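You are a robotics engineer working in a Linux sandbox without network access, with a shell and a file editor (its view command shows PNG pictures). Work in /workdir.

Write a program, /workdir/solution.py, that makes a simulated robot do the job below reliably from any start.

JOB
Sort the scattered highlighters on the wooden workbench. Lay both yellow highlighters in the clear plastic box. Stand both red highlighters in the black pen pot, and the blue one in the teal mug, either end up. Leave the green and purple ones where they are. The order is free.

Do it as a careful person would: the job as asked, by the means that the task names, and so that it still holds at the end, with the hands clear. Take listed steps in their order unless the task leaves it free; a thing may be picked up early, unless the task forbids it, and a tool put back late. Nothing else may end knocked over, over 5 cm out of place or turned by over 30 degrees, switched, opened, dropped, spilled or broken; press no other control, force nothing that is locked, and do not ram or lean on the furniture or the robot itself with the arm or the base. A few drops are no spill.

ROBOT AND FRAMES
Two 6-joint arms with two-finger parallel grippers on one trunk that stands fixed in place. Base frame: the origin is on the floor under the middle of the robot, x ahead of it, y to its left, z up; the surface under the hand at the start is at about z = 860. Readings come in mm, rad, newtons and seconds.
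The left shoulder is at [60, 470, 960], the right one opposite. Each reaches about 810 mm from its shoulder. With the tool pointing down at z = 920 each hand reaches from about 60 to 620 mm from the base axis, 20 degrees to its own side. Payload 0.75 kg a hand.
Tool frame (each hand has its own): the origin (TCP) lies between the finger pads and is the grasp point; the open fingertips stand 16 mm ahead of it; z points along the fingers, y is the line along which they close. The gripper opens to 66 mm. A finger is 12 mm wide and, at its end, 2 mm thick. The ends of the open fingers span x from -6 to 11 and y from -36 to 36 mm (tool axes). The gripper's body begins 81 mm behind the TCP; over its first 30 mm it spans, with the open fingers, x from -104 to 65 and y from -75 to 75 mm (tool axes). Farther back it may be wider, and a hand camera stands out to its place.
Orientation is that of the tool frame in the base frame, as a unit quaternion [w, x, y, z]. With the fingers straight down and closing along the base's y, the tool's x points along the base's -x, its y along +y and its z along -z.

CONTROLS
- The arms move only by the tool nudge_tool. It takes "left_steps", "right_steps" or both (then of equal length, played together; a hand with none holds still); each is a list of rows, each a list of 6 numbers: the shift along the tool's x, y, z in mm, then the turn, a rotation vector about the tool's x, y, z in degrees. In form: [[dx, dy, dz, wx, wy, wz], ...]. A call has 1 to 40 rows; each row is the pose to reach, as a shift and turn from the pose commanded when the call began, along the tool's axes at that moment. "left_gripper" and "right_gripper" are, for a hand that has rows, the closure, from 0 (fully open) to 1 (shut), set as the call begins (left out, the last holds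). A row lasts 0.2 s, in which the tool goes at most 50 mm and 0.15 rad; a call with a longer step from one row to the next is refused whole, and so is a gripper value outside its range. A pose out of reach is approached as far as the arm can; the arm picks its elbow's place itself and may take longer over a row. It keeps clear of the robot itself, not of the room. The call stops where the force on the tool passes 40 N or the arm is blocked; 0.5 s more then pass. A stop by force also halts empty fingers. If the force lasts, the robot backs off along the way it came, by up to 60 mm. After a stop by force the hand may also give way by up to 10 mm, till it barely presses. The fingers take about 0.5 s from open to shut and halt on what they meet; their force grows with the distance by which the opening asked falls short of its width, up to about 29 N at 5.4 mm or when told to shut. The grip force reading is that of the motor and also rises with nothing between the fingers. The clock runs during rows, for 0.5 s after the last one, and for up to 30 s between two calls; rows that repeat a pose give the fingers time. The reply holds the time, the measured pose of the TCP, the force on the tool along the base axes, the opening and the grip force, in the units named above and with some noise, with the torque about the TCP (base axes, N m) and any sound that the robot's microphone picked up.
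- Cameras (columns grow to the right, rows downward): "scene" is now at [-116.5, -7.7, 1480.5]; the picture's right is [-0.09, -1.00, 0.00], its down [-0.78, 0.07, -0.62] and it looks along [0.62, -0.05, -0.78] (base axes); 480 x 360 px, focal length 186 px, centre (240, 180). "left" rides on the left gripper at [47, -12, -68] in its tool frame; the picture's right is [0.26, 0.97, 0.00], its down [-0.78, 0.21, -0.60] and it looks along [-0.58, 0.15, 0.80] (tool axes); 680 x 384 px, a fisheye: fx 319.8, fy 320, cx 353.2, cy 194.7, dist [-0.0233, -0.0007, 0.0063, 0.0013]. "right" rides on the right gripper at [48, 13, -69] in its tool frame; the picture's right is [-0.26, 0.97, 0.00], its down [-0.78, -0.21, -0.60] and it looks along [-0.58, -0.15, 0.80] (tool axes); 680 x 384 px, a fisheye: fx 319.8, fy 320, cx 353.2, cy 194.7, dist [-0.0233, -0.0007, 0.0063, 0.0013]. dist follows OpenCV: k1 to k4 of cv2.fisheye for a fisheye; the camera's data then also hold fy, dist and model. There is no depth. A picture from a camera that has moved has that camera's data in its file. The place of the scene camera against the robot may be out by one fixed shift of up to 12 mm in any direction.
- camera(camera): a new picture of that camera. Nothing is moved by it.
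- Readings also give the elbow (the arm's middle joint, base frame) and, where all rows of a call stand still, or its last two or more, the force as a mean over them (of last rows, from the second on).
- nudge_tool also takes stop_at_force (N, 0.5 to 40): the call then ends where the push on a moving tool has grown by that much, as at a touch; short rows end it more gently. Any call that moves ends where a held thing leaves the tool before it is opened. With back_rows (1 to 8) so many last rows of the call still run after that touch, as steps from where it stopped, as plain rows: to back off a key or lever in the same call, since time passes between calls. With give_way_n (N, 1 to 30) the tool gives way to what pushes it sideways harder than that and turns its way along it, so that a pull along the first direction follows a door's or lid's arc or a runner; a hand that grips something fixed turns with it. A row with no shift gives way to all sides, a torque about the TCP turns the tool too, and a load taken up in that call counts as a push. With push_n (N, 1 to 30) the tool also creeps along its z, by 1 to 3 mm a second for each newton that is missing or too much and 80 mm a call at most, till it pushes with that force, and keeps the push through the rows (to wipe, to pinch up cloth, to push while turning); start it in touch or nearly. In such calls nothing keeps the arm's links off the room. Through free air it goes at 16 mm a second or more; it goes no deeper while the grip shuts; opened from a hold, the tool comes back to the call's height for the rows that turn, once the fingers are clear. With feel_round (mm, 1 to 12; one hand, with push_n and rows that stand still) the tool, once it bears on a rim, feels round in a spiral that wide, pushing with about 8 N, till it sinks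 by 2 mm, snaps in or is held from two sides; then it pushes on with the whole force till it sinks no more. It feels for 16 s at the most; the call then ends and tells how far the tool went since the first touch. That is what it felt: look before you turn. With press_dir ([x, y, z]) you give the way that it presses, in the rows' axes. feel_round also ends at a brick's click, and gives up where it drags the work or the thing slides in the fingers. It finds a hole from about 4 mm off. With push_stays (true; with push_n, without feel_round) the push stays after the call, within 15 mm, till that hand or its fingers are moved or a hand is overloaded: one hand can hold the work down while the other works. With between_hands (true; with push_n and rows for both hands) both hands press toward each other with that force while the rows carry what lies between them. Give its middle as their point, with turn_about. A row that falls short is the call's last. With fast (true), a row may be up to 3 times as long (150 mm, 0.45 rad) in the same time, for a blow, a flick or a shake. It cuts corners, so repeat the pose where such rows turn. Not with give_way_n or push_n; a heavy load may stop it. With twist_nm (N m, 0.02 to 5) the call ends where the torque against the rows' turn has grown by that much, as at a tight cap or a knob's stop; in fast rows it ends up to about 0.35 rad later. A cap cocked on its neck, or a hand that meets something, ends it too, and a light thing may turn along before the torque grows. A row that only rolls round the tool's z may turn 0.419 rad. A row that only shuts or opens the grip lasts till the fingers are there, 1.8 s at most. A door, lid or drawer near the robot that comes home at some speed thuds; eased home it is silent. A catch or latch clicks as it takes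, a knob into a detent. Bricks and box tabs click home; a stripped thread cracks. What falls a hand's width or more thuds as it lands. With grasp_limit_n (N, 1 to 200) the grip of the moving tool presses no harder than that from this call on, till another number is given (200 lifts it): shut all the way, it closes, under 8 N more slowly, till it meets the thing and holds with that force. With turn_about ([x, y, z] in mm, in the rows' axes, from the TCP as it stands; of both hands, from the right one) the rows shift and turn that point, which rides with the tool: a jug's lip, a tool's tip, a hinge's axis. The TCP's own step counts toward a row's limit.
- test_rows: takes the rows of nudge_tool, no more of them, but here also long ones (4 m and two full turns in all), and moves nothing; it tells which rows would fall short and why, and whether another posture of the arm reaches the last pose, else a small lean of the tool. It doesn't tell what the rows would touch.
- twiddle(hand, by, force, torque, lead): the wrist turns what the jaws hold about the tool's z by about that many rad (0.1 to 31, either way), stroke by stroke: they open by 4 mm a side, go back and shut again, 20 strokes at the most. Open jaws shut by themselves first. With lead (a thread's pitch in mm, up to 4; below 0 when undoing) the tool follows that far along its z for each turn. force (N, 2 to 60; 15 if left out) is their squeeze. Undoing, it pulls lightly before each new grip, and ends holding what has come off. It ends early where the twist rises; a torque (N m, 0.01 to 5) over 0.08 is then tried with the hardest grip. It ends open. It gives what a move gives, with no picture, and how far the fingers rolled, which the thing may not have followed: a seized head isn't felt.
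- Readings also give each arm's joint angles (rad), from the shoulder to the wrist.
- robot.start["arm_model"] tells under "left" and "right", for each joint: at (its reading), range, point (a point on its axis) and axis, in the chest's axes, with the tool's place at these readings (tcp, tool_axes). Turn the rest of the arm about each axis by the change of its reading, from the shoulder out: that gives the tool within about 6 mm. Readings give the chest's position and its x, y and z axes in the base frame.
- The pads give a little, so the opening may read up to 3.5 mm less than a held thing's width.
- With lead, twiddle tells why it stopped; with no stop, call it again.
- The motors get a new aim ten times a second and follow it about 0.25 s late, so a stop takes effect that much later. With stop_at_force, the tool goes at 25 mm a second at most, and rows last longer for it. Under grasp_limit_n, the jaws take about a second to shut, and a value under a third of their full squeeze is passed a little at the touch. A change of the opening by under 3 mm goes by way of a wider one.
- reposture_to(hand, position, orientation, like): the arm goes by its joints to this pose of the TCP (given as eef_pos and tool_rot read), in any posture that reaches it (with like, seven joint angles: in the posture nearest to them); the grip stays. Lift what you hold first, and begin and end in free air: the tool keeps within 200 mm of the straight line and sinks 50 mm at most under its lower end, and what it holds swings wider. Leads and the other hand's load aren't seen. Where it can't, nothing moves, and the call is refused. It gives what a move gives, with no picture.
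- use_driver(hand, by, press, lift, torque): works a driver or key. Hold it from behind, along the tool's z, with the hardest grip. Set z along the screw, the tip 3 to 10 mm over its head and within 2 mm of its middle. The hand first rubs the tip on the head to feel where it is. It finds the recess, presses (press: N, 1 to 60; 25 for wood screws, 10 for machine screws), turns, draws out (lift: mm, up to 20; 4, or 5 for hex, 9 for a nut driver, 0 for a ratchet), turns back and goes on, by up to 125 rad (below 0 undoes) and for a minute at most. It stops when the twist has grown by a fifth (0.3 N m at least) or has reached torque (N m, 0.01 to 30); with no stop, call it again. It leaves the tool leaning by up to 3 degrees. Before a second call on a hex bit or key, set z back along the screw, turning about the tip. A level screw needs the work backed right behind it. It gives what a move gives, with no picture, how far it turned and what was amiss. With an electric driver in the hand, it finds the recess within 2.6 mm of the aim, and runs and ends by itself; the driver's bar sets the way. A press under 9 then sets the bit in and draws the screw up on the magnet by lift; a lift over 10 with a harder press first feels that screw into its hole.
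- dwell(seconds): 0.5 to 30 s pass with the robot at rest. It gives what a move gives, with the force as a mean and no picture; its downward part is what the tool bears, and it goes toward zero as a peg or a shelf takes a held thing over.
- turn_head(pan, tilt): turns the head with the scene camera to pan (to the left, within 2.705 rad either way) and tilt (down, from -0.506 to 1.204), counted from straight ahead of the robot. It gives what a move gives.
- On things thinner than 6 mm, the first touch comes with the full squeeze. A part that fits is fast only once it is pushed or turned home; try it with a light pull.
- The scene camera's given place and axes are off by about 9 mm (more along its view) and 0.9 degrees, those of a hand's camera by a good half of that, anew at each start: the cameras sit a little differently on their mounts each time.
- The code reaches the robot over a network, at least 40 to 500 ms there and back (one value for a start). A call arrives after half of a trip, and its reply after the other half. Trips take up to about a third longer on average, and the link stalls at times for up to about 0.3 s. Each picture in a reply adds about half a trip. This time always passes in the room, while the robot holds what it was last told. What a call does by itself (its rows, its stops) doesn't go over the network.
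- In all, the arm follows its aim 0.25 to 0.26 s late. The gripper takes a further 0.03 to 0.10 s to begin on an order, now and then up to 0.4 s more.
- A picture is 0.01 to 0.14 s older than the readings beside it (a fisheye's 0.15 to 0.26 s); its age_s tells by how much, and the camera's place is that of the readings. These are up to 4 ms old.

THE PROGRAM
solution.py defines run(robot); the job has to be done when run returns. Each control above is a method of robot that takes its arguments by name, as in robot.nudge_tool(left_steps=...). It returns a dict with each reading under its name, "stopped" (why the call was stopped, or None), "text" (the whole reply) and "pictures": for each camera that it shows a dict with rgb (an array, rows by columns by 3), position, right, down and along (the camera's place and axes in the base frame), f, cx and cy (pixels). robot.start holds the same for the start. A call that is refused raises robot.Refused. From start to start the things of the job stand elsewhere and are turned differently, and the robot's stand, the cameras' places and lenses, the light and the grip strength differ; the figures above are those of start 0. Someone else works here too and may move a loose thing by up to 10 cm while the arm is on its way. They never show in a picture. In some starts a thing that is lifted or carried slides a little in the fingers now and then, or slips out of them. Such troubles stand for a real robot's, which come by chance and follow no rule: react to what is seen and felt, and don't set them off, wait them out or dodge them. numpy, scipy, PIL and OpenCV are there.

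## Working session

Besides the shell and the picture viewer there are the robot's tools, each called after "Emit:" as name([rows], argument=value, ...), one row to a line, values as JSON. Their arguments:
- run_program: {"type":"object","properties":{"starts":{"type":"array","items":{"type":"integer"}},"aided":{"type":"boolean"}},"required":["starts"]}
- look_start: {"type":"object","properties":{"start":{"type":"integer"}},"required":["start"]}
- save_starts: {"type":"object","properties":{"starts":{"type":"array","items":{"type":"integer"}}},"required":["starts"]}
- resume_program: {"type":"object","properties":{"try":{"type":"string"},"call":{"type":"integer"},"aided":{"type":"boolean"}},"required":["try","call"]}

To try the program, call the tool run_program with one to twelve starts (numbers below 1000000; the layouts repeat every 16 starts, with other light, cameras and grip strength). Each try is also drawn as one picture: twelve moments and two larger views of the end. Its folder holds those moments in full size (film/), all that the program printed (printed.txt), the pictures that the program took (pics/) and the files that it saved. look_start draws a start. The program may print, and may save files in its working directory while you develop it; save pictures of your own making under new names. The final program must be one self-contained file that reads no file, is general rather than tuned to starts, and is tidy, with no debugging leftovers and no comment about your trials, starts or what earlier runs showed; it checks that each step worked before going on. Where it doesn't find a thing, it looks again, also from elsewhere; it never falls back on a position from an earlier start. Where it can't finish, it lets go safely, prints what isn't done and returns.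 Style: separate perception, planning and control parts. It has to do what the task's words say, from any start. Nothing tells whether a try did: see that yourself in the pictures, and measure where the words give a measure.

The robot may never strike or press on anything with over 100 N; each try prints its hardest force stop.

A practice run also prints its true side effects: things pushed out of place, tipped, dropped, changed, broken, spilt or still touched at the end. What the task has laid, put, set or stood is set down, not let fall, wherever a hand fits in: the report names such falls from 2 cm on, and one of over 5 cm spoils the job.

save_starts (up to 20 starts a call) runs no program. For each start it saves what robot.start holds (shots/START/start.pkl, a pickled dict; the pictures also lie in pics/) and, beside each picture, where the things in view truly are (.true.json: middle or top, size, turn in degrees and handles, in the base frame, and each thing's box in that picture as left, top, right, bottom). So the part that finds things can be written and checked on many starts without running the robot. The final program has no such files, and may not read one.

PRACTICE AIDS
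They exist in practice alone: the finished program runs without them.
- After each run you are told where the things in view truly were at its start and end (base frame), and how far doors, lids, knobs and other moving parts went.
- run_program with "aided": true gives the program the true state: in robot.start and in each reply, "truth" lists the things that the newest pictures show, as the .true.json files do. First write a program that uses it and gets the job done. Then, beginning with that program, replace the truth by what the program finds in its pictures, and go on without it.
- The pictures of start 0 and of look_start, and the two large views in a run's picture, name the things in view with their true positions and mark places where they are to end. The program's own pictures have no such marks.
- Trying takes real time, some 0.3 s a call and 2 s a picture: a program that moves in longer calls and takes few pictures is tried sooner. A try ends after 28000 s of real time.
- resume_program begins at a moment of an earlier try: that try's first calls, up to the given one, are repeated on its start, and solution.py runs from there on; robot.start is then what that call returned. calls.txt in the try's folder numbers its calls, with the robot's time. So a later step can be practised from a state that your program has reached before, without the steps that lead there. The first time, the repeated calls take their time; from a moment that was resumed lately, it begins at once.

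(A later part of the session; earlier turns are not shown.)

```bash
cd /workdir/dev && cat p_plan.py
```

```text
from p_bench import *
# ----------------------------------------------------------------------------
# Planning: clearances
# ----------------------------------------------------------------------------
PICK_OPENING, HELD_OPENING, BOX_OPENING, CUP_OPENING = 38.0, 15.0, 24.0, 30.0
FAR_AWAY = 45.0  # clearances are not told apart beyond this
SCENE_CAMERA = np.array([-100.0, 0.0, 1510.0])
PEN_SPINE = np.linspace(-1, 1, 14) * (PEN_LENGTH / 2 - PEN_RADIUS)


def block(*spans):
    return np.array(list(itertools.product(*(np.linspace(*span) for span in spans))))


HAND_BODY = np.concatenate([  # rail, both cameras and the motor, in the tool frame
    block((-27, 27, 3), (-75, 75, 11), (-81, -81, 1)), block((-27, 27, 2), (-75, 75, 5), (-110, -110, 1)),
    block((42, 65, 3), (-22, 22, 3), (-85, -64, 2)), block((-106, -45, 4), (-22, 22, 3), (-135, -86, 2)),
    block((-28, 28, 2), (-28, 28, 2), (-165, -140, 2)), block((-38, 38, 2), (-38, 38, 2), (-240, -190, 2))])


def finger_points(opening):
    points = []
    for z in np.linspace(16, -72, 10):
        wide, thick = np.interp(z, [-54, 16], [29, 7]), np.interp(z, [-44, 16], [23, 2])
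        outline = [(-wide, 0), (-wide, thick), (0, thick), (wide, thick), (wide, 0)]
        points += [(x, side * (opening / 2 + y), z) for x, y in outline for side in (-1, 1)]
    return np.array(points)


def hand_points(opening):
    return np.concatenate([finger_points(opening), HAND_BODY])


def carried(points, R, p):
    """Points of the tool frame in the room, for a stack of tool poses."""
    return points @ inverted(R) + p[..., None, :]


def clearance(points, things):
    """For each candidate (first axis), the least distance of its points to the things."""
    points = points.reshape(len(points), -1, 3)
    low = points[..., 2] < BENCH_Z + PEN_LENGTH + FAR_AWAY
    near = points[low]
    least = np.full(len(near), FAR_AWAY)
    for thing in things:
        centre, size = (thing.middle, 75) if isinstance(thing, Pen) else (thing.foot + 50 * UP, 120)
        close = ((near - centre) ** 2).sum(1) < (size + FAR_AWAY) ** 2
        least[close] = np.minimum(least[close], thing.distance(near[close]))
    distance = np.full(low.shape, FAR_AWAY)
    distance[low] = least
    return distance.min(1)


def screening(container, R, p):
    """Cost of standing with the hand's body in the scene camera's line to a container."""
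    sight = unit(SCENE_CAMERA - container.foot - 50 * UP)
    apart = np.cross(carried(HAND_BODY, R, p) - container.foot - 50 * UP, sight)
    return (np.maximum(50 - np.linalg.norm(apart, axis=-1), 0) ** 2).sum(-1) / 70 ** 2


def lowest(points):
    return points[..., 2].reshape(len(points), -1).min(1)


# ----------------------------------------------------------------------------
# Planning: grasps and placements
# ----------------------------------------------------------------------------
INFEASIBLE = 100.0


def wanting(value, need, like):
    """Cost of a margin: none from `like` on, 4 at `need`, and infeasible below."""
    return 4 * (np.maximum(like - value, 0) / (like - need)) ** 2 + INFEASIBLE * (value < need)


def sign_of(value):
    return np.where(value < 0, -1.0, 1.0)


def tool_for(hold, pen, approach):
    """The tool pose that brings the held highlighter to `pen`, the fingers coming along `approach`."""
    def frame(axis, toward):
        normal = unit(toward - (toward * axis).sum(-1, keepdims=True) * axis)
        return np.stack([axis, normal, np.cross(axis, normal)], -1)

    R = frame(pen.axis, approach) @ inverted(frame(hold.axis, UP))
    return R, pen.middle - turned(R, hold.middle)


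def from_above(axis, roll):
    """Downward, then rolled about a level axis."""
    return np.sin(roll)[..., None] * np.cross(UP, axis) - np.cos(roll)[..., None] * UP


class Pick:
    """Ways to grip a lying highlighter. Poses: hover, near, grasp, lifted.

    The hold is the highlighter in the tool frame, its axis toward the end that the fingers lean to.
    """

    # which end, which way round the tool, its lean, grip behind the middle, roll about the axis
    BOUNDS = np.array([[-1, 1], [-1, 1], [0, 0.72], [-15, 56], [-0.3, 0.3]])

    def __init__(self, pen, obstacles):
        self.pen = pen
        self.obstacles = [thing for thing in obstacles if thing is not pen]

    def hold(self, x):
        _, flip, lean, behind, _ = x.T
        axis = flat(sign_of(flip) * np.cos(lean), np.sin(lean))
        deep = 16 - PEN_RADIUS * (1 - np.sin(lean)) / np.cos(lean)  # with a fingertip on the bench
        return Pen(self.pen.colour, flat(0 * deep, deep) + behind[:, None] * axis, axis)

    def poses(self, x):
        hold = self.hold(x)
        axis = sign_of(x[:, :1]) * self.pen.axis
        R, p = tool_for(hold, Pen(None, self.pen.middle, axis), from_above(axis, x[:, 4]))
        back = np.where(x[:, 1:2] < 0, -R[..., 2], UP)  # keeps it in the hand camera's view
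        p = np.stack([p + 75 * back, p + 26 * back, p, p + 45 * UP], 1)
        return np.repeat(R[:, None], 4, 1), p

    def cost(self, x, R, p):
        _, _, lean, behind, roll = x.T
        hand = carried(hand_points(PICK_OPENING), R[:, :3], p[:, :3])
        body = carried(HAND_BODY, R[:, 2], p[:, 2])
        return (wanting(clearance(hand, self.obstacles), 1, 14) + wanting(lowest(body) - BENCH_Z, 9, 24)
                + (lean / 0.55) ** 4 + (roll / 0.1) ** 2 + (np.maximum(behind - 46, 0) / 7) ** 2)


class Placement:
    """Ways to put down a held highlighter, as poses that lead down to the release."""

    OPENING = BOX_OPENING
    SLIDE = 7.0  # how far the highlighter may be off its place in the fingers

    def __init__(self, obstacles):
        self.pens = [thing for thing in obstacles if isinstance(thing, Pen)]
        self.walls = [thing for thing in obstacles if not isinstance(thing, Pen)]

    def way_out(self, R, p):
        """The poses that lead away after the release, given those that led there."""
        return R[-2::-1], p[-2::-1]


class Lay(Placement):
    """Ways to lay a held highlighter in the box. Poses: from above the rim down to the floor."""

    # which way round, along, across, turn, roll, height over the floor; at the top, more turn and roll
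    BOUNDS = np.array([[-1, 1], [-12, 12], [-35, 35], [-0.6, 0.6], [-0.6, 0.6], [3, 40],
                       [-0.3, 0.3], [-0.5, 0.5]])
    SHARES = np.array([1, 0.7, 0.35, 0])

    def __init__(self, box, obstacles):
        super().__init__(obstacles)
        self.box = box

    def pen(self, x):
        way, along, across, turn, _, height, more_turn, _ = x.T[..., None]
        box, floor = self.box, self.box.FLOOR + PEN_RADIUS + height
        inward = 1 - 0.5 * self.SHARES
        middle = np.stack([along * inward, across * inward,
                           floor + (box.TOP + 24 - floor) * self.SHARES - BENCH_Z], -1)
        axis = sign_of(way)[..., None] * heading(box.place[2] + turn + more_turn * self.SHARES)
        return Pen(None, box.foot + turned(about(2, box.place[2]), middle), axis)

    def poses(self, x, hold):
        pen = self.pen(x)
        return tool_for(hold[:, None], pen, from_above(pen.axis, x[:, 4:5] + x[:, 7:8] * self.SHARES))

    def cost(self, x, R, p):
        spine = self.pen(x).points(PEN_SPINE)
        hand = carried(hand_points(self.OPENING), R, p)
        at_rim = spine[:, 1] * [1, 1, 0] + (self.box.TOP - 3) * UP
        return (wanting(clearance(at_rim, [self.box]) - PEN_RADIUS, 3, 14)
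                + wanting(clearance(spine[:, 2:], [self.box]) - PEN_RADIUS, -2, 5) / 2
                + wanting(clearance(spine[:, 3], self.pens) - PEN_RADIUS, -1, 3)
                + wanting(clearance(hand, self.walls), 2, 13)
                + wanting(clearance(hand[:, 3], self.pens), -2, 3) / 2
                + wanting(lowest(hand[:, 3]) - self.box.FLOOR, 0, 3)
                + screening(self.box, R[:, 0], p[:, 0]) + (x[:, 5] / 9) ** 2 + (np.maximum(x[:, 5] - 17, 0) / 4) ** 2)


class Stand(Placement):
    """Ways to stand a held highlighter in a cup. Poses: from above the rim down to the floor."""

    # the fingers' azimuth; the foot ahead of and beside the centre; lean ahead and aside; height
    BOUNDS = np.array([[-np.pi, np.pi], [-24, 24], [-24, 24], [-0.25, 0.25], [-0.15, 0.15], [3, 40]])
    SHARES = np.array([1, 0.65, 0.3, 0])
    OPENING, SLIDE = CUP_OPENING, 11.0

    def __init__(self, cup, obstacles, leave_room):
        super().__init__(obstacles)
        self.cup, self.leave_room = cup, leave_room

    def pen(self, x):
        forward = heading(x[:, :1])
        sideways = np.cross(UP, forward)
        _, ahead, beside, lean_ahead, lean_aside, height = x.T[..., None, None]
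        axis = -unit(UP + lean_ahead * forward + lean_aside * sideways)
        floor = self.cup.FLOOR + height
        rise = floor + (self.cup.TOP + 20 - floor) * self.SHARES[:, None] - BENCH_Z
        foot = self.cup.foot + ahead * forward + beside * sideways + rise * UP
        return Pen(None, foot - axis * PEN_LENGTH / 2, axis + 0 * foot)

    def poses(self, x, hold):
        return tool_for(hold[:, None], self.pen(x), heading(x[:, :1]))

    def way_out(self, R, p):
        return R[-1:], p[-1:] + 70 * unit(UP - R[-1, :, 2])

    def cost(self, x, R, p):
        _, ahead, beside, lean_ahead, lean_aside, height = x.T
        spine = self.pen(x).points(PEN_SPINE)
        hand = carried(hand_points(self.OPENING), R, p)
        cost = (wanting(clearance(spine[:, 1:], [self.cup]) - PEN_RADIUS, 3, 18)
                + wanting(clearance(spine, self.pens) - PEN_RADIUS, -4, 10)
                + wanting(clearance(hand, self.walls), 5, 20)
                + wanting(clearance(hand, self.pens), -3, 8)
                + wanting(lowest(hand) - BENCH_Z, 20, 70)
                + screening(self.cup, R[:, 0], p[:, 0]) + (height / 8) ** 2 + (lean_aside / 0.1) ** 2 + (lean_ahead / 0.2) ** 2)
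        if self.leave_room:  # it is to come to rest against the far wall
            cost += ((ahead - 11) / 3) ** 2 + (beside / 4) ** 2 + ((lean_ahead - 0.12) / 0.025) ** 2
        return cost


class Rest(Placement):
    """Ways to lay a held highlighter on the bench, where it can be gripped anew."""

    # x, y, azimuth, roll, slope
    BOUNDS = np.array([[270, 480], [-300, 300], [-np.pi, np.pi], [-0.35, 0.35], [-1.1, 1.1]])
    RISES = np.array([60, 25, 4])

    def __init__(self, near, obstacles):
        super().__init__(obstacles)
        self.near = near

    def pen(self, x):
        slope = x[:, 4, None, None] ** 3
        height = PEN_Z + self.RISES[:, None] + np.abs(np.sin(slope)) * PEN_LENGTH / 2
        middle = (x[:, :3] * [1, 1, 0])[:, None] + height * UP
        return Pen(None, middle, heading(x[:, 2:3]) + np.tan(slope) * UP + 0 * middle)

    def poses(self, x, hold):
        return tool_for(hold[:, None], self.pen(x), from_above(heading(x[:, 2:3]), x[:, 3:4]))

    def cost(self, x, R, p):
        hand, obstacles = carried(hand_points(self.OPENING), R, p), self.pens + self.walls
        return (wanting(clearance(self.pen(x).points(PEN_SPINE), obstacles), 10, FAR_AWAY)
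                + wanting(clearance(hand, obstacles), 3, 20) + wanting(lowest(hand) - BENCH_Z, -5, 3)
                + ((x[:, :2] - self.near) ** 2).sum(1) / 70 ** 2 + 2 * np.cos(x[:, 2]) ** 2
                + (x[:, 3] / 0.15) ** 2 + 25 * np.abs(x[:, 4]) ** 3)


def stage_costs(model, stages):
    """Summed cost of stages (kind, parameters, poses); clearances are reckoned only within reach."""
    cost = 0
    for _, _, poses in stages:
        q = model.joints(*poses)
        swing = np.abs(np.diff(q, axis=1)).max((1, 2))
        cost = cost + 1.5 * wanting(model.reserve(q).min(1), 0, 0.3) + wanting(-swing, -0.7, -0.35)
    worthwhile = np.argsort(cost)[:700]
    worthwhile = worthwhile[cost[worthwhile] < INFEASIBLE]
    total = cost + 20 * INFEASIBLE
    if len(worthwhile):
        total[worthwhile] = cost[worthwhile] + sum(
            kind.cost(x[worthwhile], R[worthwhile], p[worthwhile]) for kind, x, (R, p) in stages)
    return total


def plan_transfer(model, pick, place):
    """The grip that suits both picking up and putting down: (cost, parameters of the pick)."""
    cut = len(pick.BOUNDS)

    def cost(x):
        grip, rest = x[:, :cut], x[:, cut:]
        return stage_costs(model, [(pick, grip, pick.poses(grip)),
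                                   (place, rest, place.poses(rest, pick.hold(grip)))])

    x, least = best_of(cost, np.concatenate([pick.BOUNDS, place.BOUNDS]), 30000, 10)
    return least, x[:, :cut]


def plan_place(model, place, hold):
    """How to put down what is held so: (cost, parameters)."""
    def cost(x):
        return stage_costs(model, [(place, x, place.poses(x, hold[None]))])

    x, least = best_of(cost, place.BOUNDS, 12000, 10)
    return least, x


# ----------------------------------------------------------------------------
# Planning: viewpoints and routes
# ----------------------------------------------------------------------------
HAND_CAMERA = np.array([47.0, 0.0, -69.0])


def plan_view(model, target):
    """Joints from which the hand camera looks steeply down on a point, past the fingertips."""
    def pose(x):
        azimuth, lean, roll, distance = x.T
        sight = about(2, azimuth) @ about(1, np.pi - lean)
        R = sight @ about(2, roll) @ about(1, 0.36)
        return R, target - distance[:, None] * sight[..., 2] - R @ HAND_CAMERA

    def cost(x):
        R, p = pose(x)
        return (wanting(model.reserve(model.joints(R, p)), 0, 0.3)
                + wanting(lowest(carried(hand_points(66), R, p)) - BENCH_Z, 175, 195)
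                + (x[:, 1] / 0.25) ** 2 + ((x[:, 3] - 270) / 70) ** 2)

    x, least = best_of(cost, np.array([[-np.pi, np.pi], [0, 1.1], [-np.pi, np.pi], [220, 520]]), 2500)
    return least, model.joints(*pose(x))[0]


def plan_route(model, start, goal, obstacles, opening, hold=None):
    """Joint waypoints to the goal; on the way the shoulder lifts the arm as far as is needed."""
    points = hand_points(opening)
    if hold is not None:
        points = np.concatenate([points, hold.points(1.1 * PEN_SPINE)])
    lifts = block((0, 0.48, 7), (0, 0.48, 7))
    first, last = (q - lift[:, None] * np.eye(6)[1] for q, lift in zip((start, goal), lifts.T))
    ends = np.concatenate([np.linspace(start, first, 4, axis=1)[:, 1:],
                           np.linspace(goal, last, 4, axis=1)[:, 1:]], 1)
    ends = carried(points, *model.pose(ends))
    between = carried(points, *model.pose(np.linspace(first, last, 24, axis=1)))
    cost = (wanting(clearance(between, obstacles), 8, 40) + wanting(clearance(ends, obstacles), 0, 12)
            + wanting(lowest(between) - BENCH_Z, 10, 50) + 7 * lifts.sum(1))
    best = cost.argmin()
    return [first[best], last[best], goal]
```

```bash
cd /workdir/dev && cat p_job.py
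```

```text
from p_plan import *
from p_arm import *
# ----------------------------------------------------------------------------
# Control: the job
# ----------------------------------------------------------------------------
PARKED = (220, 370, 1100, 0, 0)  # x, y, z, azimuth and tilt of the left tool; the right is mirrored
SURVEY = [(260, 130, 1080, 0, -10), (330, 200, 1060, -60, 0), (400, 200, 1060, -110, -10),
          (430, 130, 1070, -35, 10), (420, 150, 1070, 30, -20), (330, 100, 1060, 90, -30),
          (330, 60, 1060, 45, -10), (330, 170, 1010, 80, -35)]
SEARCH = [(400, 100), (620, 120), (720, 280), (560, 420), (340, 400)]  # likewise mirrored
HEAD_TILT = 0.6
LEAST_AGREEMENT = 0.5
MOST_SURVEYS, MOST_SEARCHES, MOST_PICKS, MOST_DELIVERIES, MOST_STEPS = 3, 4, 7, 6, 150


class Job:
    """Sorts the highlighters. Each step is chosen from what was last seen and felt."""

    def __init__(self, robot):
        self.robot = robot
        self.arms = [Arm(robot, side) for side in SIDES]
        self.calibration = Calibration({arm.side: arm.model for arm in self.arms})
        self.calibrated = False
        self.bench = Bench()
        self.unchecked = [self.bench.box]  # the containers that are to be looked into
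        self.surveys = self.searches = 0
        self.picks = dict.fromkeys(Bench.WANTED, 0)
        self.deliveries = 0  # of the highlighter now held
        self.destination = None  # its container, or None for the bench
        self.looked_past_hand = False

    # -- looking and moving ---------------------------------------------------
    def look(self, arm=None):
        """A view from this arm's camera, or from the scene camera."""
        name = arm.side if arm else "scene"
        picture = self.robot.camera(camera=name)["pictures"][name]
        self.robot.looked(self, name)  #DEV
        return self.calibration.view(name, picture, arm.q if arm else None)

    def travel(self, arm, goal, opening=None):
        route = plan_route(arm.model, arm.q, goal, self.bench.obstacles(),
                           max(arm.opening, opening or 0), arm.hold)
        arm.follow(route, BRISK, opening)

    def visit(self, arm, x, y, z, azimuth, tilt):
        mirror = arm.model.outward
        goal = arm.model.joints(tool_down(mirror * azimuth, tilt), np.array([x, mirror * y, z]))
        self.travel(arm, goal, None if arm.hold else FULL_OPENING)

    def park(self, arm):
        self.visit(arm, *PARKED)
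        arm.anchor()
        arm.parked = True

    def look_down_on(self, target, arms):
        """A view of a point from above, by whichever arm sees it best: (arm, view)."""
        _, goal, arm = min(((*plan_view(arm.model, target), arm) for arm in arms), key=lambda a: a[0])
        self.travel(arm, goal, FULL_OPENING)
        return arm, self.look(arm)

    def back_off(self, arm):
        """Lift the hand, with what it holds, above the rims."""
        points = hand_points(arm.opening)
        if arm.hold:
            points = np.concatenate([points, arm.hold.points(PEN_SPINE)])
        lacking = Pot.TOP + 20 - carried(points, *arm.pose)[:, 2].min()
        if lacking > 10:
            arm.rise(lacking)

    def withdraw(self, arm):
        """Take a hand that has nothing to deliver out of the way."""
        if arm.hold:
            print(f"The {arm.hold.colour} highlighter has slipped out of the fingers.")
            note("SLIPPED", arm.opening)  #DEV
            arm.hold, self.unchecked = None, self.bench.found
        if arm.opening < BOX_OPENING - 2:
            arm.grip(BOX_OPENING)
        self.back_off(arm)
        self.park(arm)

    # -- getting to know the bench ----------------------------------------------
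    def survey(self):
        """Calibrate arms and cameras on views of the highlighters, and find the containers."""
        self.robot.turn_head(pan=0, tilt=HEAD_TILT + 0.05 * self.surveys)
        self.surveys += 1
        scene = self.look()
        self.bench.locate_all(scene)
        pens = [pen for pen in whole_pens(scene) if not self.bench.contains(pen)]
        if len(pens) < 3:
            raise Stopped("too few highlighters are in view")
        views = {"scene": [scene], "left": [], "right": []}
        for arm in self.arms:
            for pose in SURVEY:
                self.visit(arm, *pose)
                views[arm.side].append(self.look(arm))
            self.park(arm)
        self.bench.pens, agreement = self.calibration.fit(views, pens)
        note("agreement", agreement, [(p.colour, p.place.round(1).tolist()) for p in self.bench.pens])  #DEV
        if agreement < LEAST_AGREEMENT:
            raise Stopped("the cameras don't agree on where the highlighters lie")
        self.bench.locate_all(self.look())
        self.calibrated = True

    def review(self):
        """Look over the bench with the hands parked; containers that moved are to be looked into."""
        scene = self.look()
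        self.unchecked += [c for c in self.bench.follow(scene) if c not in self.unchecked]
        return scene

    def inspect(self, container):
        """Look into a container from above."""
        arm, view = self.look_down_on(container.foot + 50 * UP, self.arms)
        self.park(arm)
        self.unchecked.remove(container)
        scene = self.review()
        if container not in self.unchecked:
            self.bench.scan_contents(container, view, scene)
        note("contents", container.NAME, [(p.colour, p.middle.round().tolist(), p.axis.round(2).tolist()) for p in container.contents])  #DEV

    def search(self):
        """Look all over the bench with the hand cameras, till nothing is unaccounted for."""
        note("SEARCH")  #DEV
        self.searches += 1
        self.unchecked = list(self.bench.containers)
        for arm, (x, y) in itertools.product(self.arms, SEARCH):
            if self.bench.all_accounted_for():
                break
            for other in self.arms:
                if other is not arm and not other.parked:
                    self.park(other)
            _, view = self.look_down_on(np.array([x, arm.model.outward * y, BENCH_Z]), [arm])
            for container in self.bench.containers:
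                if container not in self.bench.found:
                    self.bench.locate(container, view)
            self.bench.scan_pens(view)

    # -- picking up -------------------------------------------------------------
    def placement(self, container, colour, without=None):
        """The ways to put a highlighter into a container, or onto the bench if that is None."""
        obstacles = [thing for thing in self.bench.obstacles() if thing is not without]
        home = self.bench.home[colour]
        if container not in self.bench.found:
            return Rest(np.array([370, 0.3 * home.place[1] if home in self.bench.found else 0]), obstacles)
        if container is self.bench.box:
            return Lay(container, obstacles)
        return Stand(container, obstacles, leave_room=self.bench.missing(colour) > 1)

    def choose(self, pen):
        """Arm, grip and destination: the container, or else a handier place on the bench."""
        pick = Pick(pen, self.bench.obstacles())
        for container in (self.bench.home[pen.colour], None):
            place = self.placement(container, pen.colour, pen)
            cost, grip, arm = min(((*plan_transfer(arm.model, pick, place), arm) for arm in self.arms),
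                                  key=lambda plan: plan[0])
            note("plan", pen.colour, pen.place, arm.side, cost, grip)  #DEV
            if cost < INFEASIBLE:
                return arm, grip, container
        raise Stopped(f"neither hand can get at the {pen.colour} highlighter")

    def confirm_pick(self, arm, pen):
        """Check that nothing has been moved, and take the highlighter's place from close by."""
        if self.bench.follow(self.look(), hands_near=True):
            raise Stopped("a container has been moved")
        seen, score = Evidence([self.look(arm)], pen.colour).lying_near(pen)
        note("  pen", score, seen.middle - pen.middle, pen.offset(seen))  #DEV
        if score < Evidence.SEEN or pen.offset(seen) > 22:
            raise Stopped(f"the {pen.colour} highlighter is no longer where it was")
        pen.middle, pen.axis = seen.middle, seen.axis

    def fetch(self, pen):
        """Pick up a highlighter, looking again on the way down."""
        def pose(stage):
            R, p = Pick(pen, []).poses(grip)
            return R[0, stage], p[0, stage]

        self.picks[pen.colour] += 1
        arm, grip, self.destination = self.choose(pen)
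        self.travel(arm, arm.model.joints(*pose(0)), PICK_OPENING)
        self.confirm_pick(arm, pen)
        arm.follow([arm.model.joints(*pose(1))], STEADY)
        self.confirm_pick(arm, pen)
        arm.touch_down(*pose(2))
        if arm.pose[1][2] > pose(2)[1][2] + 8:
            raise Stopped("something is under the fingers")
        arm.ease_off()
        note("    eased", arm.pose[1] - pose(2)[1], arm.upward_force)  #DEV
        arm.grip(0)
        if not arm.holds_pen:
            raise Stopped(f"the fingers missed the {pen.colour} highlighter")
        R, p = arm.pose
        hold = pen.moved(R.T, -R.T @ p)
        note("  grip", p - pose(2)[1], arm.opening, hold.middle, hold.axis, Pick(pen, []).hold(grip).middle)  #DEV
        arm.hold = Pen(pen.colour, hold.middle * [1, 0, 1], hold.axis * [1, 0, 1] * np.sign(grip[0, 0]))
        self.bench.remove(pen)
        self.deliveries, self.looked_past_hand = 0, False
        arm.follow([arm.model.joints(*pose(3))], STEADY)

    # -- putting down -----------------------------------------------------------
    def confirm_delivery(self, arm, container, slide):
        """Check that the container is in its place and that the highlighter is held as it was."""
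        if not arm.holds_pen:
            raise Stopped("the fingers are empty")
        scene = self.look()
        moved = self.bench.follow(scene, hands_near=True)
        evidence = Evidence([scene, self.look(arm)], arm.hold.colour)
        evidence.excuse(container)
        seen, score = evidence.held(arm.hold, *arm.pose)
        note("  held", arm.opening, score, seen.middle - arm.hold.middle, seen.axis - arm.hold.axis, arm.hold.offset(seen))  #DEV
        if arm.hold.offset(seen) > slide:
            arm.hold = seen
            raise Stopped(f"the {seen.colour} highlighter has slid in the fingers")
        if moved:
            raise Stopped("a container has been moved")

    def deliver(self, arm):
        """Carry the held highlighter to its destination and set it down there."""
        self.deliveries += 1
        container = self.destination if self.deliveries <= MOST_DELIVERIES else None
        if self.deliveries > 1:
            self.back_off(arm)
        place = self.placement(container, arm.hold.colour)
        cost, x = plan_place(arm.model, place, arm.hold)
        note("place", type(place).__name__, cost, x)  #DEV
        if cost >= INFEASIBLE:
            self.destination = None
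            raise Stopped(f"the {arm.hold.colour} highlighter can't be put there as it is held")
        R, p = (part[0] for part in place.poses(x, arm.hold[None]))
        way = arm.model.joints(R, p)
        self.travel(arm, way[0])
        arm.settle(way[0])
        if not isinstance(place, Rest):
            self.confirm_delivery(arm, container, place.SLIDE)
            note("  sight", container.in_sight)  #DEV
            if not (container.in_sight or self.looked_past_hand):
                self.looked_past_hand = True
                self.park(arm)
                self.review()
                return
            arm.follow(way[1:2], GENTLE)
            self.confirm_delivery(arm, container, 2 * place.SLIDE)
            self.unchecked.append(container)
        arm.follow(way[1 if isinstance(place, Rest) else 2:], GENTLE, touching=True)
        note("  down", arm.pose[1] - p[-1])  #DEV
        self.look(arm); self.look()  #DEV
        arm.hold = None
        arm.grip(place.OPENING)
        arm.follow(arm.model.joints(*place.way_out(R, p)), STEADY)

    # -- the whole job ----------------------------------------------------------
    def step(self):
        """Take the next step; True when there is none left."""
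        for arm in self.arms:
            if arm.hold and arm.holds_pen:
                return self.deliver(arm)
            if not arm.parked:
                return self.withdraw(arm)
        if not self.calibrated:
            return self.surveys == MOST_SURVEYS or self.survey()
        self.unchecked = [c for c in self.bench.found if c in self.unchecked]
        if self.unchecked:
            return self.inspect(self.unchecked[0])
        self.bench.scan_pens(self.review())
        if self.unchecked:
            return False
        pens = [pen for pen in self.bench.loose() if self.picks[pen.colour] < MOST_PICKS]
        if pens:
            return self.fetch(min(pens, key=lambda pen: self.picks[pen.colour]))
        return self.bench.all_accounted_for() or self.searches == MOST_SEARCHES or self.search()

    def run(self):
        for arm in self.arms:
            arm.anchor()
        for _ in range(MOST_STEPS):
            try:
                if self.step():
                    break
            except (Stopped, self.robot.Refused) as trouble:
                print(f"Looking again: {trouble}"[:120])
                note("TROUBLE", str(trouble), [arm.opening for arm in self.arms])  #DEV
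                [self.look(arm) for arm in self.arms if not arm.parked]; self.look()  #DEV
        print({colour: self.bench.missing(colour) for colour in Bench.WANTED})


def run(robot):
    Job(robot).run()
```

```bash
cd /workdir/dev && cat p_bench.py p_arm.py
```

```text
from p_cont import *
# ----------------------------------------------------------------------------
# Perception: highlighters lying, held or standing, and the state of the bench
# ----------------------------------------------------------------------------
class Evidence:
    """Scores how well a highlighter of one colour would explain some views."""

    SEEN, CLEAR = 0.3, 0.42  # least score of a highlighter that is expected, and of one that isn't

    def __init__(self, views, colour):
        self.views, self.colour = views, colour
        self.images = [np.where(view.mask(colour), 1, np.where(view.hidden, 0, -1)).astype(np.float32)
                       for view in views]

    def score(self, pens, upper_half=False):
        """From 1 for a highlighter in full view to -1 for bare bench."""
        return np.mean([self._score(view, image, pens, upper_half)
                        for view, image in zip(self.views, self.images)], 0)

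    def _score(self, view, image, pens, upper_half):
        """The colour has to show just inside the outline, and not just outside."""
        spine = pens.points(np.linspace(8 if upper_half else -64, 64, 8))
        blur = np.linalg.norm(spine - view.t, axis=-1, keepdims=True) / view.f[0]
        sideways = unit(np.cross(pens.axis, pens.middle - view.t))[:, None]
        inner, outer = sideways * np.maximum(5.5 - blur, 0), sideways * (9.5 + 0.7 * blur)
        on, off = [spine, spine + inner, spine - inner], [(spine + outer)[:, ::2], (spine - outer)[:, 1::2]]
        for sign in (1,) if upper_half else (1, -1):
            axis = sign * pens.axis[:, None]
            end = pens.middle[:, None] + axis * PEN_LENGTH / 2
            cosine = np.minimum(np.abs((unit(end - view.t) * axis).sum(-1, keepdims=True)), 0.95)
            beyond = 6 * cosine + (1.5 + 0.6 * blur[:, :1]) * np.array([[-2], [-1], [1], [2], [4]])
            points = end + axis * beyond / np.sqrt(1 - cosine ** 2)
            on.append(points[:, :2])
            off.append(points[:, 2:])
        on, off = (view.sample(image, np.concatenate(points, 1)) for points in (on, off))
        return on.mean(1) - np.maximum(off, 0).mean(1)

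    def erase(self, pen):
        """Take out the pixels that this highlighter explains."""
        points = pen.points(np.linspace(-70, 70, 40))
        for view, image in zip(self.views, self.images):
            radii = view.f[0] * (PEN_RADIUS + 4) / np.linalg.norm(points - view.t, axis=1)
            for pixel, radius in zip(view.pixels(points), radii):
                cv2.circle(image, pixel.round().astype(int).tolist(), int(radius) + 1, 0, -1)

    def excuse(self, container):
        """Don't count it against a highlighter if it doesn't show within a container's outline."""
        for view, image in zip(self.views, self.images):
            outline = cv2.convexHull(view.pixels(container.hull()).round().astype(np.int32))
            covered = cv2.fillConvexPoly(np.zeros(image.shape, np.uint8), outline, 1)
            image[(covered > 0) & (image < 0)] = 0
        for pen in container.contents:
            if pen.colour == self.colour:
                self.erase(pen)

    def _fit(self, make, bounds, first, doubt=lambda x: 0, upper_half=False):
        x, _ = best_of(lambda x: doubt(x) - self.score(make(x), upper_half), np.array(bounds), first)
        return make(x)[0], self.score(make(x), upper_half)[0]

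    def lying(self, centre, span):
        """The best highlighter lying about this point, at its height: (pen, score)."""
        def make(x):
            return Pen(self.colour, centre + x * [1, 1, 0], heading(x[:, 2]))
        return self._fit(make, [[-span, span], [-span, span], [0, np.pi]], 5000)

    def lying_near(self, pen):
        """The best highlighter that lies about in line with this one: (pen, score)."""
        def make(x):
            turn = about(2, x[:, 2])
            shift = x[:, :1] * pen.axis + x[:, 1:2] * np.cross(UP, pen.axis)
            return Pen(self.colour, pen.middle + shift, turn @ pen.axis)
        return self._fit(make, [[-70, 70], [-16, 16], [-0.2, 0.2]], 3000,
                         lambda x: 0.025 * np.log1p((x / [4, 6, 0.08]) ** 2).sum(1))

    def standing(self, cup):
        """The best highlighter leaning on a cup's rim, judged by its upper part: (pen, score)."""
        def make(x):
            rim, foot = ((cup.INNER - PEN_RADIUS) * heading(x[:, i]) * x[:, i + 1, None] for i in (0, 2))
            axis = unit(rim + (cup.TOP - cup.FLOOR) * UP - foot)
            foot = foot + cup.foot + (cup.FLOOR - BENCH_Z) * UP
            return Pen(self.colour, foot + axis * PEN_LENGTH / 2, axis)
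        return self._fit(make, [[-4, 4], [0, 1.1], [-4, 4], [0, 1]], 3000, upper_half=True)

    def held(self, hold, R, p):
        """The hold, moved in the plane between the fingers if it has slid: (hold, score)."""
        grip = hold.middle - hold.axis * ((hold.middle - 12 * UP) @ hold.axis)

        def slid(x):
            turn = about(1, x[:, 2])
            middle = grip + turned(turn, hold.middle - grip + x[:, :1] * hold.axis)
            return Pen(self.colour, middle + x[:, 1:2] * UP, turn @ hold.axis)

        def cost(x):
            doubt = 0.06 * np.log1p((x / [6, 4, 0.07]) ** 2).sum(1) / len(self.views)
            return doubt - self.score(slid(x).moved(R, p))

        x, _ = best_of(cost, np.array([[-45, 45], [-12, 8], [-1.2, 1.2]]), 4000)
        return slid(x)[0], self.score(slid(x).moved(R, p))[0]


class Bench:
    """What is known about the containers and the highlighters."""

    CENTRE, SPAN = np.array([560.0, 0.0]), np.array([360.0, 540.0])  # the part within reach
    WANTED = {"yellow": 2, "red": 2, "blue": 1}

    def __init__(self):
        self.box, self.pot, self.mug = self.containers = [Box(), Pot(), Mug()]
        self.home = {"yellow": self.box, "red": self.pot, "blue": self.mug}
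        self.pens = []  # those that lie on the bench

    @property
    def found(self):
        return [container for container in self.containers if container.place is not None]

    def obstacles(self):
        return self.found + self.pens + [pen for c in self.found for pen in c.contents]

    def missing(self, colour):
        """How many highlighters of this colour have not been seen in their container."""
        return self.WANTED[colour] - sum(pen.colour == colour for pen in self.home[colour].contents)

    def loose(self):
        """The lying target highlighters that are yet to go into a container that has been found."""
        return [pen for pen in self.pens + self.box.contents
                if self.home.get(pen.colour) in self.found and pen not in self.home[pen.colour].contents]

    def all_accounted_for(self):
        loose = [pen.colour for pen in self.loose()]
        return all(self.missing(colour) <= loose.count(colour) for colour in self.WANTED)

    def contains(self, pen):
        return any(container.surrounds(pen.middle) for container in self.found)

    def remove(self, pen):
        (self.pens if pen in self.pens else self.box.contents).remove(pen)

    def locate(self, container, view):
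        """Look for a container all over the bench; True if it is found."""
        place, score = container.search([view], self.CENTRE, self.SPAN)
        note("    locate", container.NAME, view.name, place, score)  #DEV
        if score > container.SURE:
            container.move_to(place, view)
            container.usual_score = -1.0 if view.fisheye else score
        return score > container.SURE

    def locate_all(self, scene):
        for container in self.containers:
            container.forget()
            self.locate(container, scene)

    def follow(self, scene, hands_near=False):
        """Look for the containers about their last places; returns those that have moved."""
        moved = []
        for container in self.found:
            _, here = container.refine([scene], container.place, 4)
            place, score = container.search([scene], container.place, (130, 130))
            note("   ", container.NAME, hands_near, here, score, container.shift_to(place), container.usual_score)  #DEV
            container.in_sight = here > 0.5 * container.usual_score
            if score > max(container.SURE, here + (0.1 if hands_near else 0.02)):
                container.move_to(place, scene)
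                note("    MOVED", container.NAME, place)  #DEV
                moved.append(container)
            elif not (container.in_sight or hands_near):
                container.forget()
                self.locate(container, scene)
                moved.append(container)
        return moved

    def scan_pens(self, view):
        """Bring the target highlighters on the bench up to date with a view."""
        for colour in self.WANTED:
            known = [pen for pen in self.pens if pen.colour == colour]
            evidence, seen = Evidence([view], colour), []
            for container in self.found:
                for pen in container.contents:
                    if pen.colour == colour:
                        evidence.erase(pen)
            for centre in self._patches(view, evidence.images[0]):
                pen, score = evidence.lying(centre, 60)
                note("    patch", colour, pen.place, score)  #DEV
                if score > Evidence.CLEAR and not self.contains(pen):
                    evidence.erase(pen)
                    seen.append(next((old for old in known if old.offset(pen) < 14), pen))
            hidden = [old for old in known if evidence.score(old[None])[0] > -0.15
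                      and all(pen.distance(old.middle) > 0 for pen in seen)]
            self.pens = [pen for pen in self.pens if pen not in known] + seen + hidden

    def _patches(self, view, image):
        """Points on the bench where a patch of the colour shows."""
        _, _, stats, pixels = cv2.connectedComponentsWithStats((image > 0).astype(np.uint8))
        pixels = pixels[1:][stats[1:, cv2.CC_STAT_AREA] > (150 if view.fisheye else 12)]
        points = view.on_level(view.lens_rays(pixels), PEN_Z)
        return points[(np.abs(points[:, :2] - self.CENTRE) < self.SPAN).all(1)]

    def scan_contents(self, container, view, scene):
        """See which highlighters are in a container."""
        container.contents = []
        for colour in ("purple", *self.WANTED):
            evidence = Evidence([view] if container is self.box else [view, scene], colour)
            for _ in range(self.WANTED.get(colour, 1)):
                if container is self.box:
                    pen, score = evidence.lying(container.foot + 14 * UP, 42)
                else:
                    pen, score = evidence.standing(container)
                note("    in", container.NAME, colour, score) if score > 0 else 0  #DEV
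                if score < Evidence.SEEN:
                    break
                container.contents.append(pen)
                evidence.erase(pen)
from p_kin import *
# ----------------------------------------------------------------------------
# Control: moving one arm
# ----------------------------------------------------------------------------
FULL_OPENING = 66.0
BRISK, STEADY, GENTLE = 32.0, 14.0, 6.0  # mm a row


class Stopped(Exception):
    """A move ended early, or a step did not turn out as it should."""


class Arm:
    """Drives an arm along joint paths and makes up for its joints' friction and sag."""

    FRICTION = np.array([2.5, 16.0, 6.5, 4.0, 4.0, 4.5]) / 1000  # half the dead band (rad)

    def __init__(self, robot, side):
        self.robot, self.side = robot, side
        self.model = ArmModel(robot.start, side)
        self._read(robot.start)
        self.command = self.q.copy()
        self.command_known = False
        self.parked = False
        self.hold = None  # the highlighter between the fingers, in the tool frame
        self.way = np.zeros(6)  # the direction in which each joint last moved
        self.sag = np.array([0.0, 20.0, 6.0, 0.0, 0.0, 0.0]) / 1000

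    def _read(self, reply):
        self.q = self.model.read_joints(from_quaternion(reply[self.side + "_tool_rot"]),
                                        np.array(reply[self.side + "_eef_pos"], float))
        self.opening = reply[self.side + "_gripper_width"]
        self.upward_force = reply[self.side + "_ft_force"][2]  #DEV

    @property
    def pose(self):
        return self.model.pose(self.q)

    @property
    def holds_pen(self):
        return 6 < self.opening < 21

    def anchor(self):
        """Give an absolute command near the present pose, since rows count from the command."""
        if not self.command_known:
            R, p = self.model.read_pose(self.command)
            x, y, z, w = Rotation.from_matrix(R).as_quat().tolist()
            like = np.insert(self.model.sign * self.command, 2, 0).tolist()
            self._read(self.robot.reposture_to(hand=self.side, position=p.tolist(),
                                               orientation=[w, x, y, z], like=like))
            self.command_known = True

    def _divide(self, path, step, turn):
        """The path after its first point, cut so that no piece is longer than these."""
        pieces = []
        for a, b in zip(path, path[1:]):
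            R, p = self.model.read_pose(np.linspace(a, b, 9))
            shift = np.linalg.norm(np.diff(p, axis=0), axis=1).max() / step
            swing = np.linalg.norm(rot_vector(inverted(R[:-1]) @ R[1:]), axis=1).max() / turn
            pieces += list(np.linspace(a, b, int(8 * max(shift, swing)) + 2)[1:])
        return pieces

    def _play(self, commands, **options):
        for first in range(0, len(commands), 40):
            batch = np.array(commands[first:first + 40])
            R0, p0 = self.model.read_pose(self.command)
            R, p = self.model.read_pose(batch)
            rows = np.c_[(p - p0) @ R0, np.degrees(rot_vector(R0.T @ R))]
            self.parked = False
            reply = self.robot.nudge_tool(**{self.side + "_steps": rows.tolist()}, **options)
            self._read(reply)
            self.command = batch[-1]
            if reply["stopped"]:
                self.command, self.command_known = self.q, False
                self.way = np.zeros(6)
                raise Stopped(f"the {self.side} arm stopped: {reply['stopped']}")

    def _closure(self, opening):
        return {} if opening is None else {self.side + "_gripper": 1 - opening / FULL_OPENING}

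    def follow(self, path, speed=BRISK, opening=None, touching=False):
        """Move through these joint readings; `touching` if the move may end in contact."""
        commands, last = [self.command], self.q
        for q in self._divide([self.q, *path], speed, speed / 280):
            moves = np.abs(q - last) > 0.001
            self.way = np.where(moves, np.sign(q - last), self.way)
            last = np.where(moves, q, last)
            commands.append(q - self.sag + self.FRICTION * self.way)
        self._play(self._divide(commands, 47, 0.14) + commands[-1:], **self._closure(opening))
        if not touching:
            self.sag = self.q - self.command + self.FRICTION * self.way

    def settle(self, q, tolerance=2.5):
        """Correct what is left between the joints and their goal."""
        for _ in range(3):
            if np.linalg.norm(self.model.pose(q)[1] - self.pose[1]) > tolerance:
                self.follow([q], GENTLE)

    def shifted(self, shift):
        """The joints with the tool moved by this much from where it is."""
        R, p = self.pose
        return self.model.joints(R, p + shift)

    def touch_down(self, R, p):
        """Lower the tool to about this pose, till the fingertips rest on something."""
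        for depth in (1, 4, 7, 10):
            height = self.pose[1][2]
            self.follow([self.model.joints(R, p - depth * UP)], GENTLE, touching=True)
            note("    touch", depth, self.pose[1] - p, self.upward_force)  #DEV
            if height - self.pose[1][2] < 1:
                break

    def ease_off(self):
        """Take the load off the fingertips, so that they can slide, without lifting them."""
        self.way = np.clip((self.shifted(UP) - self.q) / 0.001, -0.9, 0.9)
        self._play(self._divide([self.command, self.q - self.sag + self.FRICTION * self.way], 47, 0.14))

    def rise(self, height):
        """Go straight up by this much, or as far as the joints allow."""
        path = [self.q]
        for step in np.arange(10, height + 10, 10):
            q = self.shifted(step * UP)
            if self.model.reserve(q) < -JOINT_RESERVE or np.abs(q - path[-1]).max() > 0.2:
                break
            path.append(q)
        self.follow(path, STEADY)

    def grip(self, opening):
        self._play([self.command] * 4, **self._closure(opening))
```

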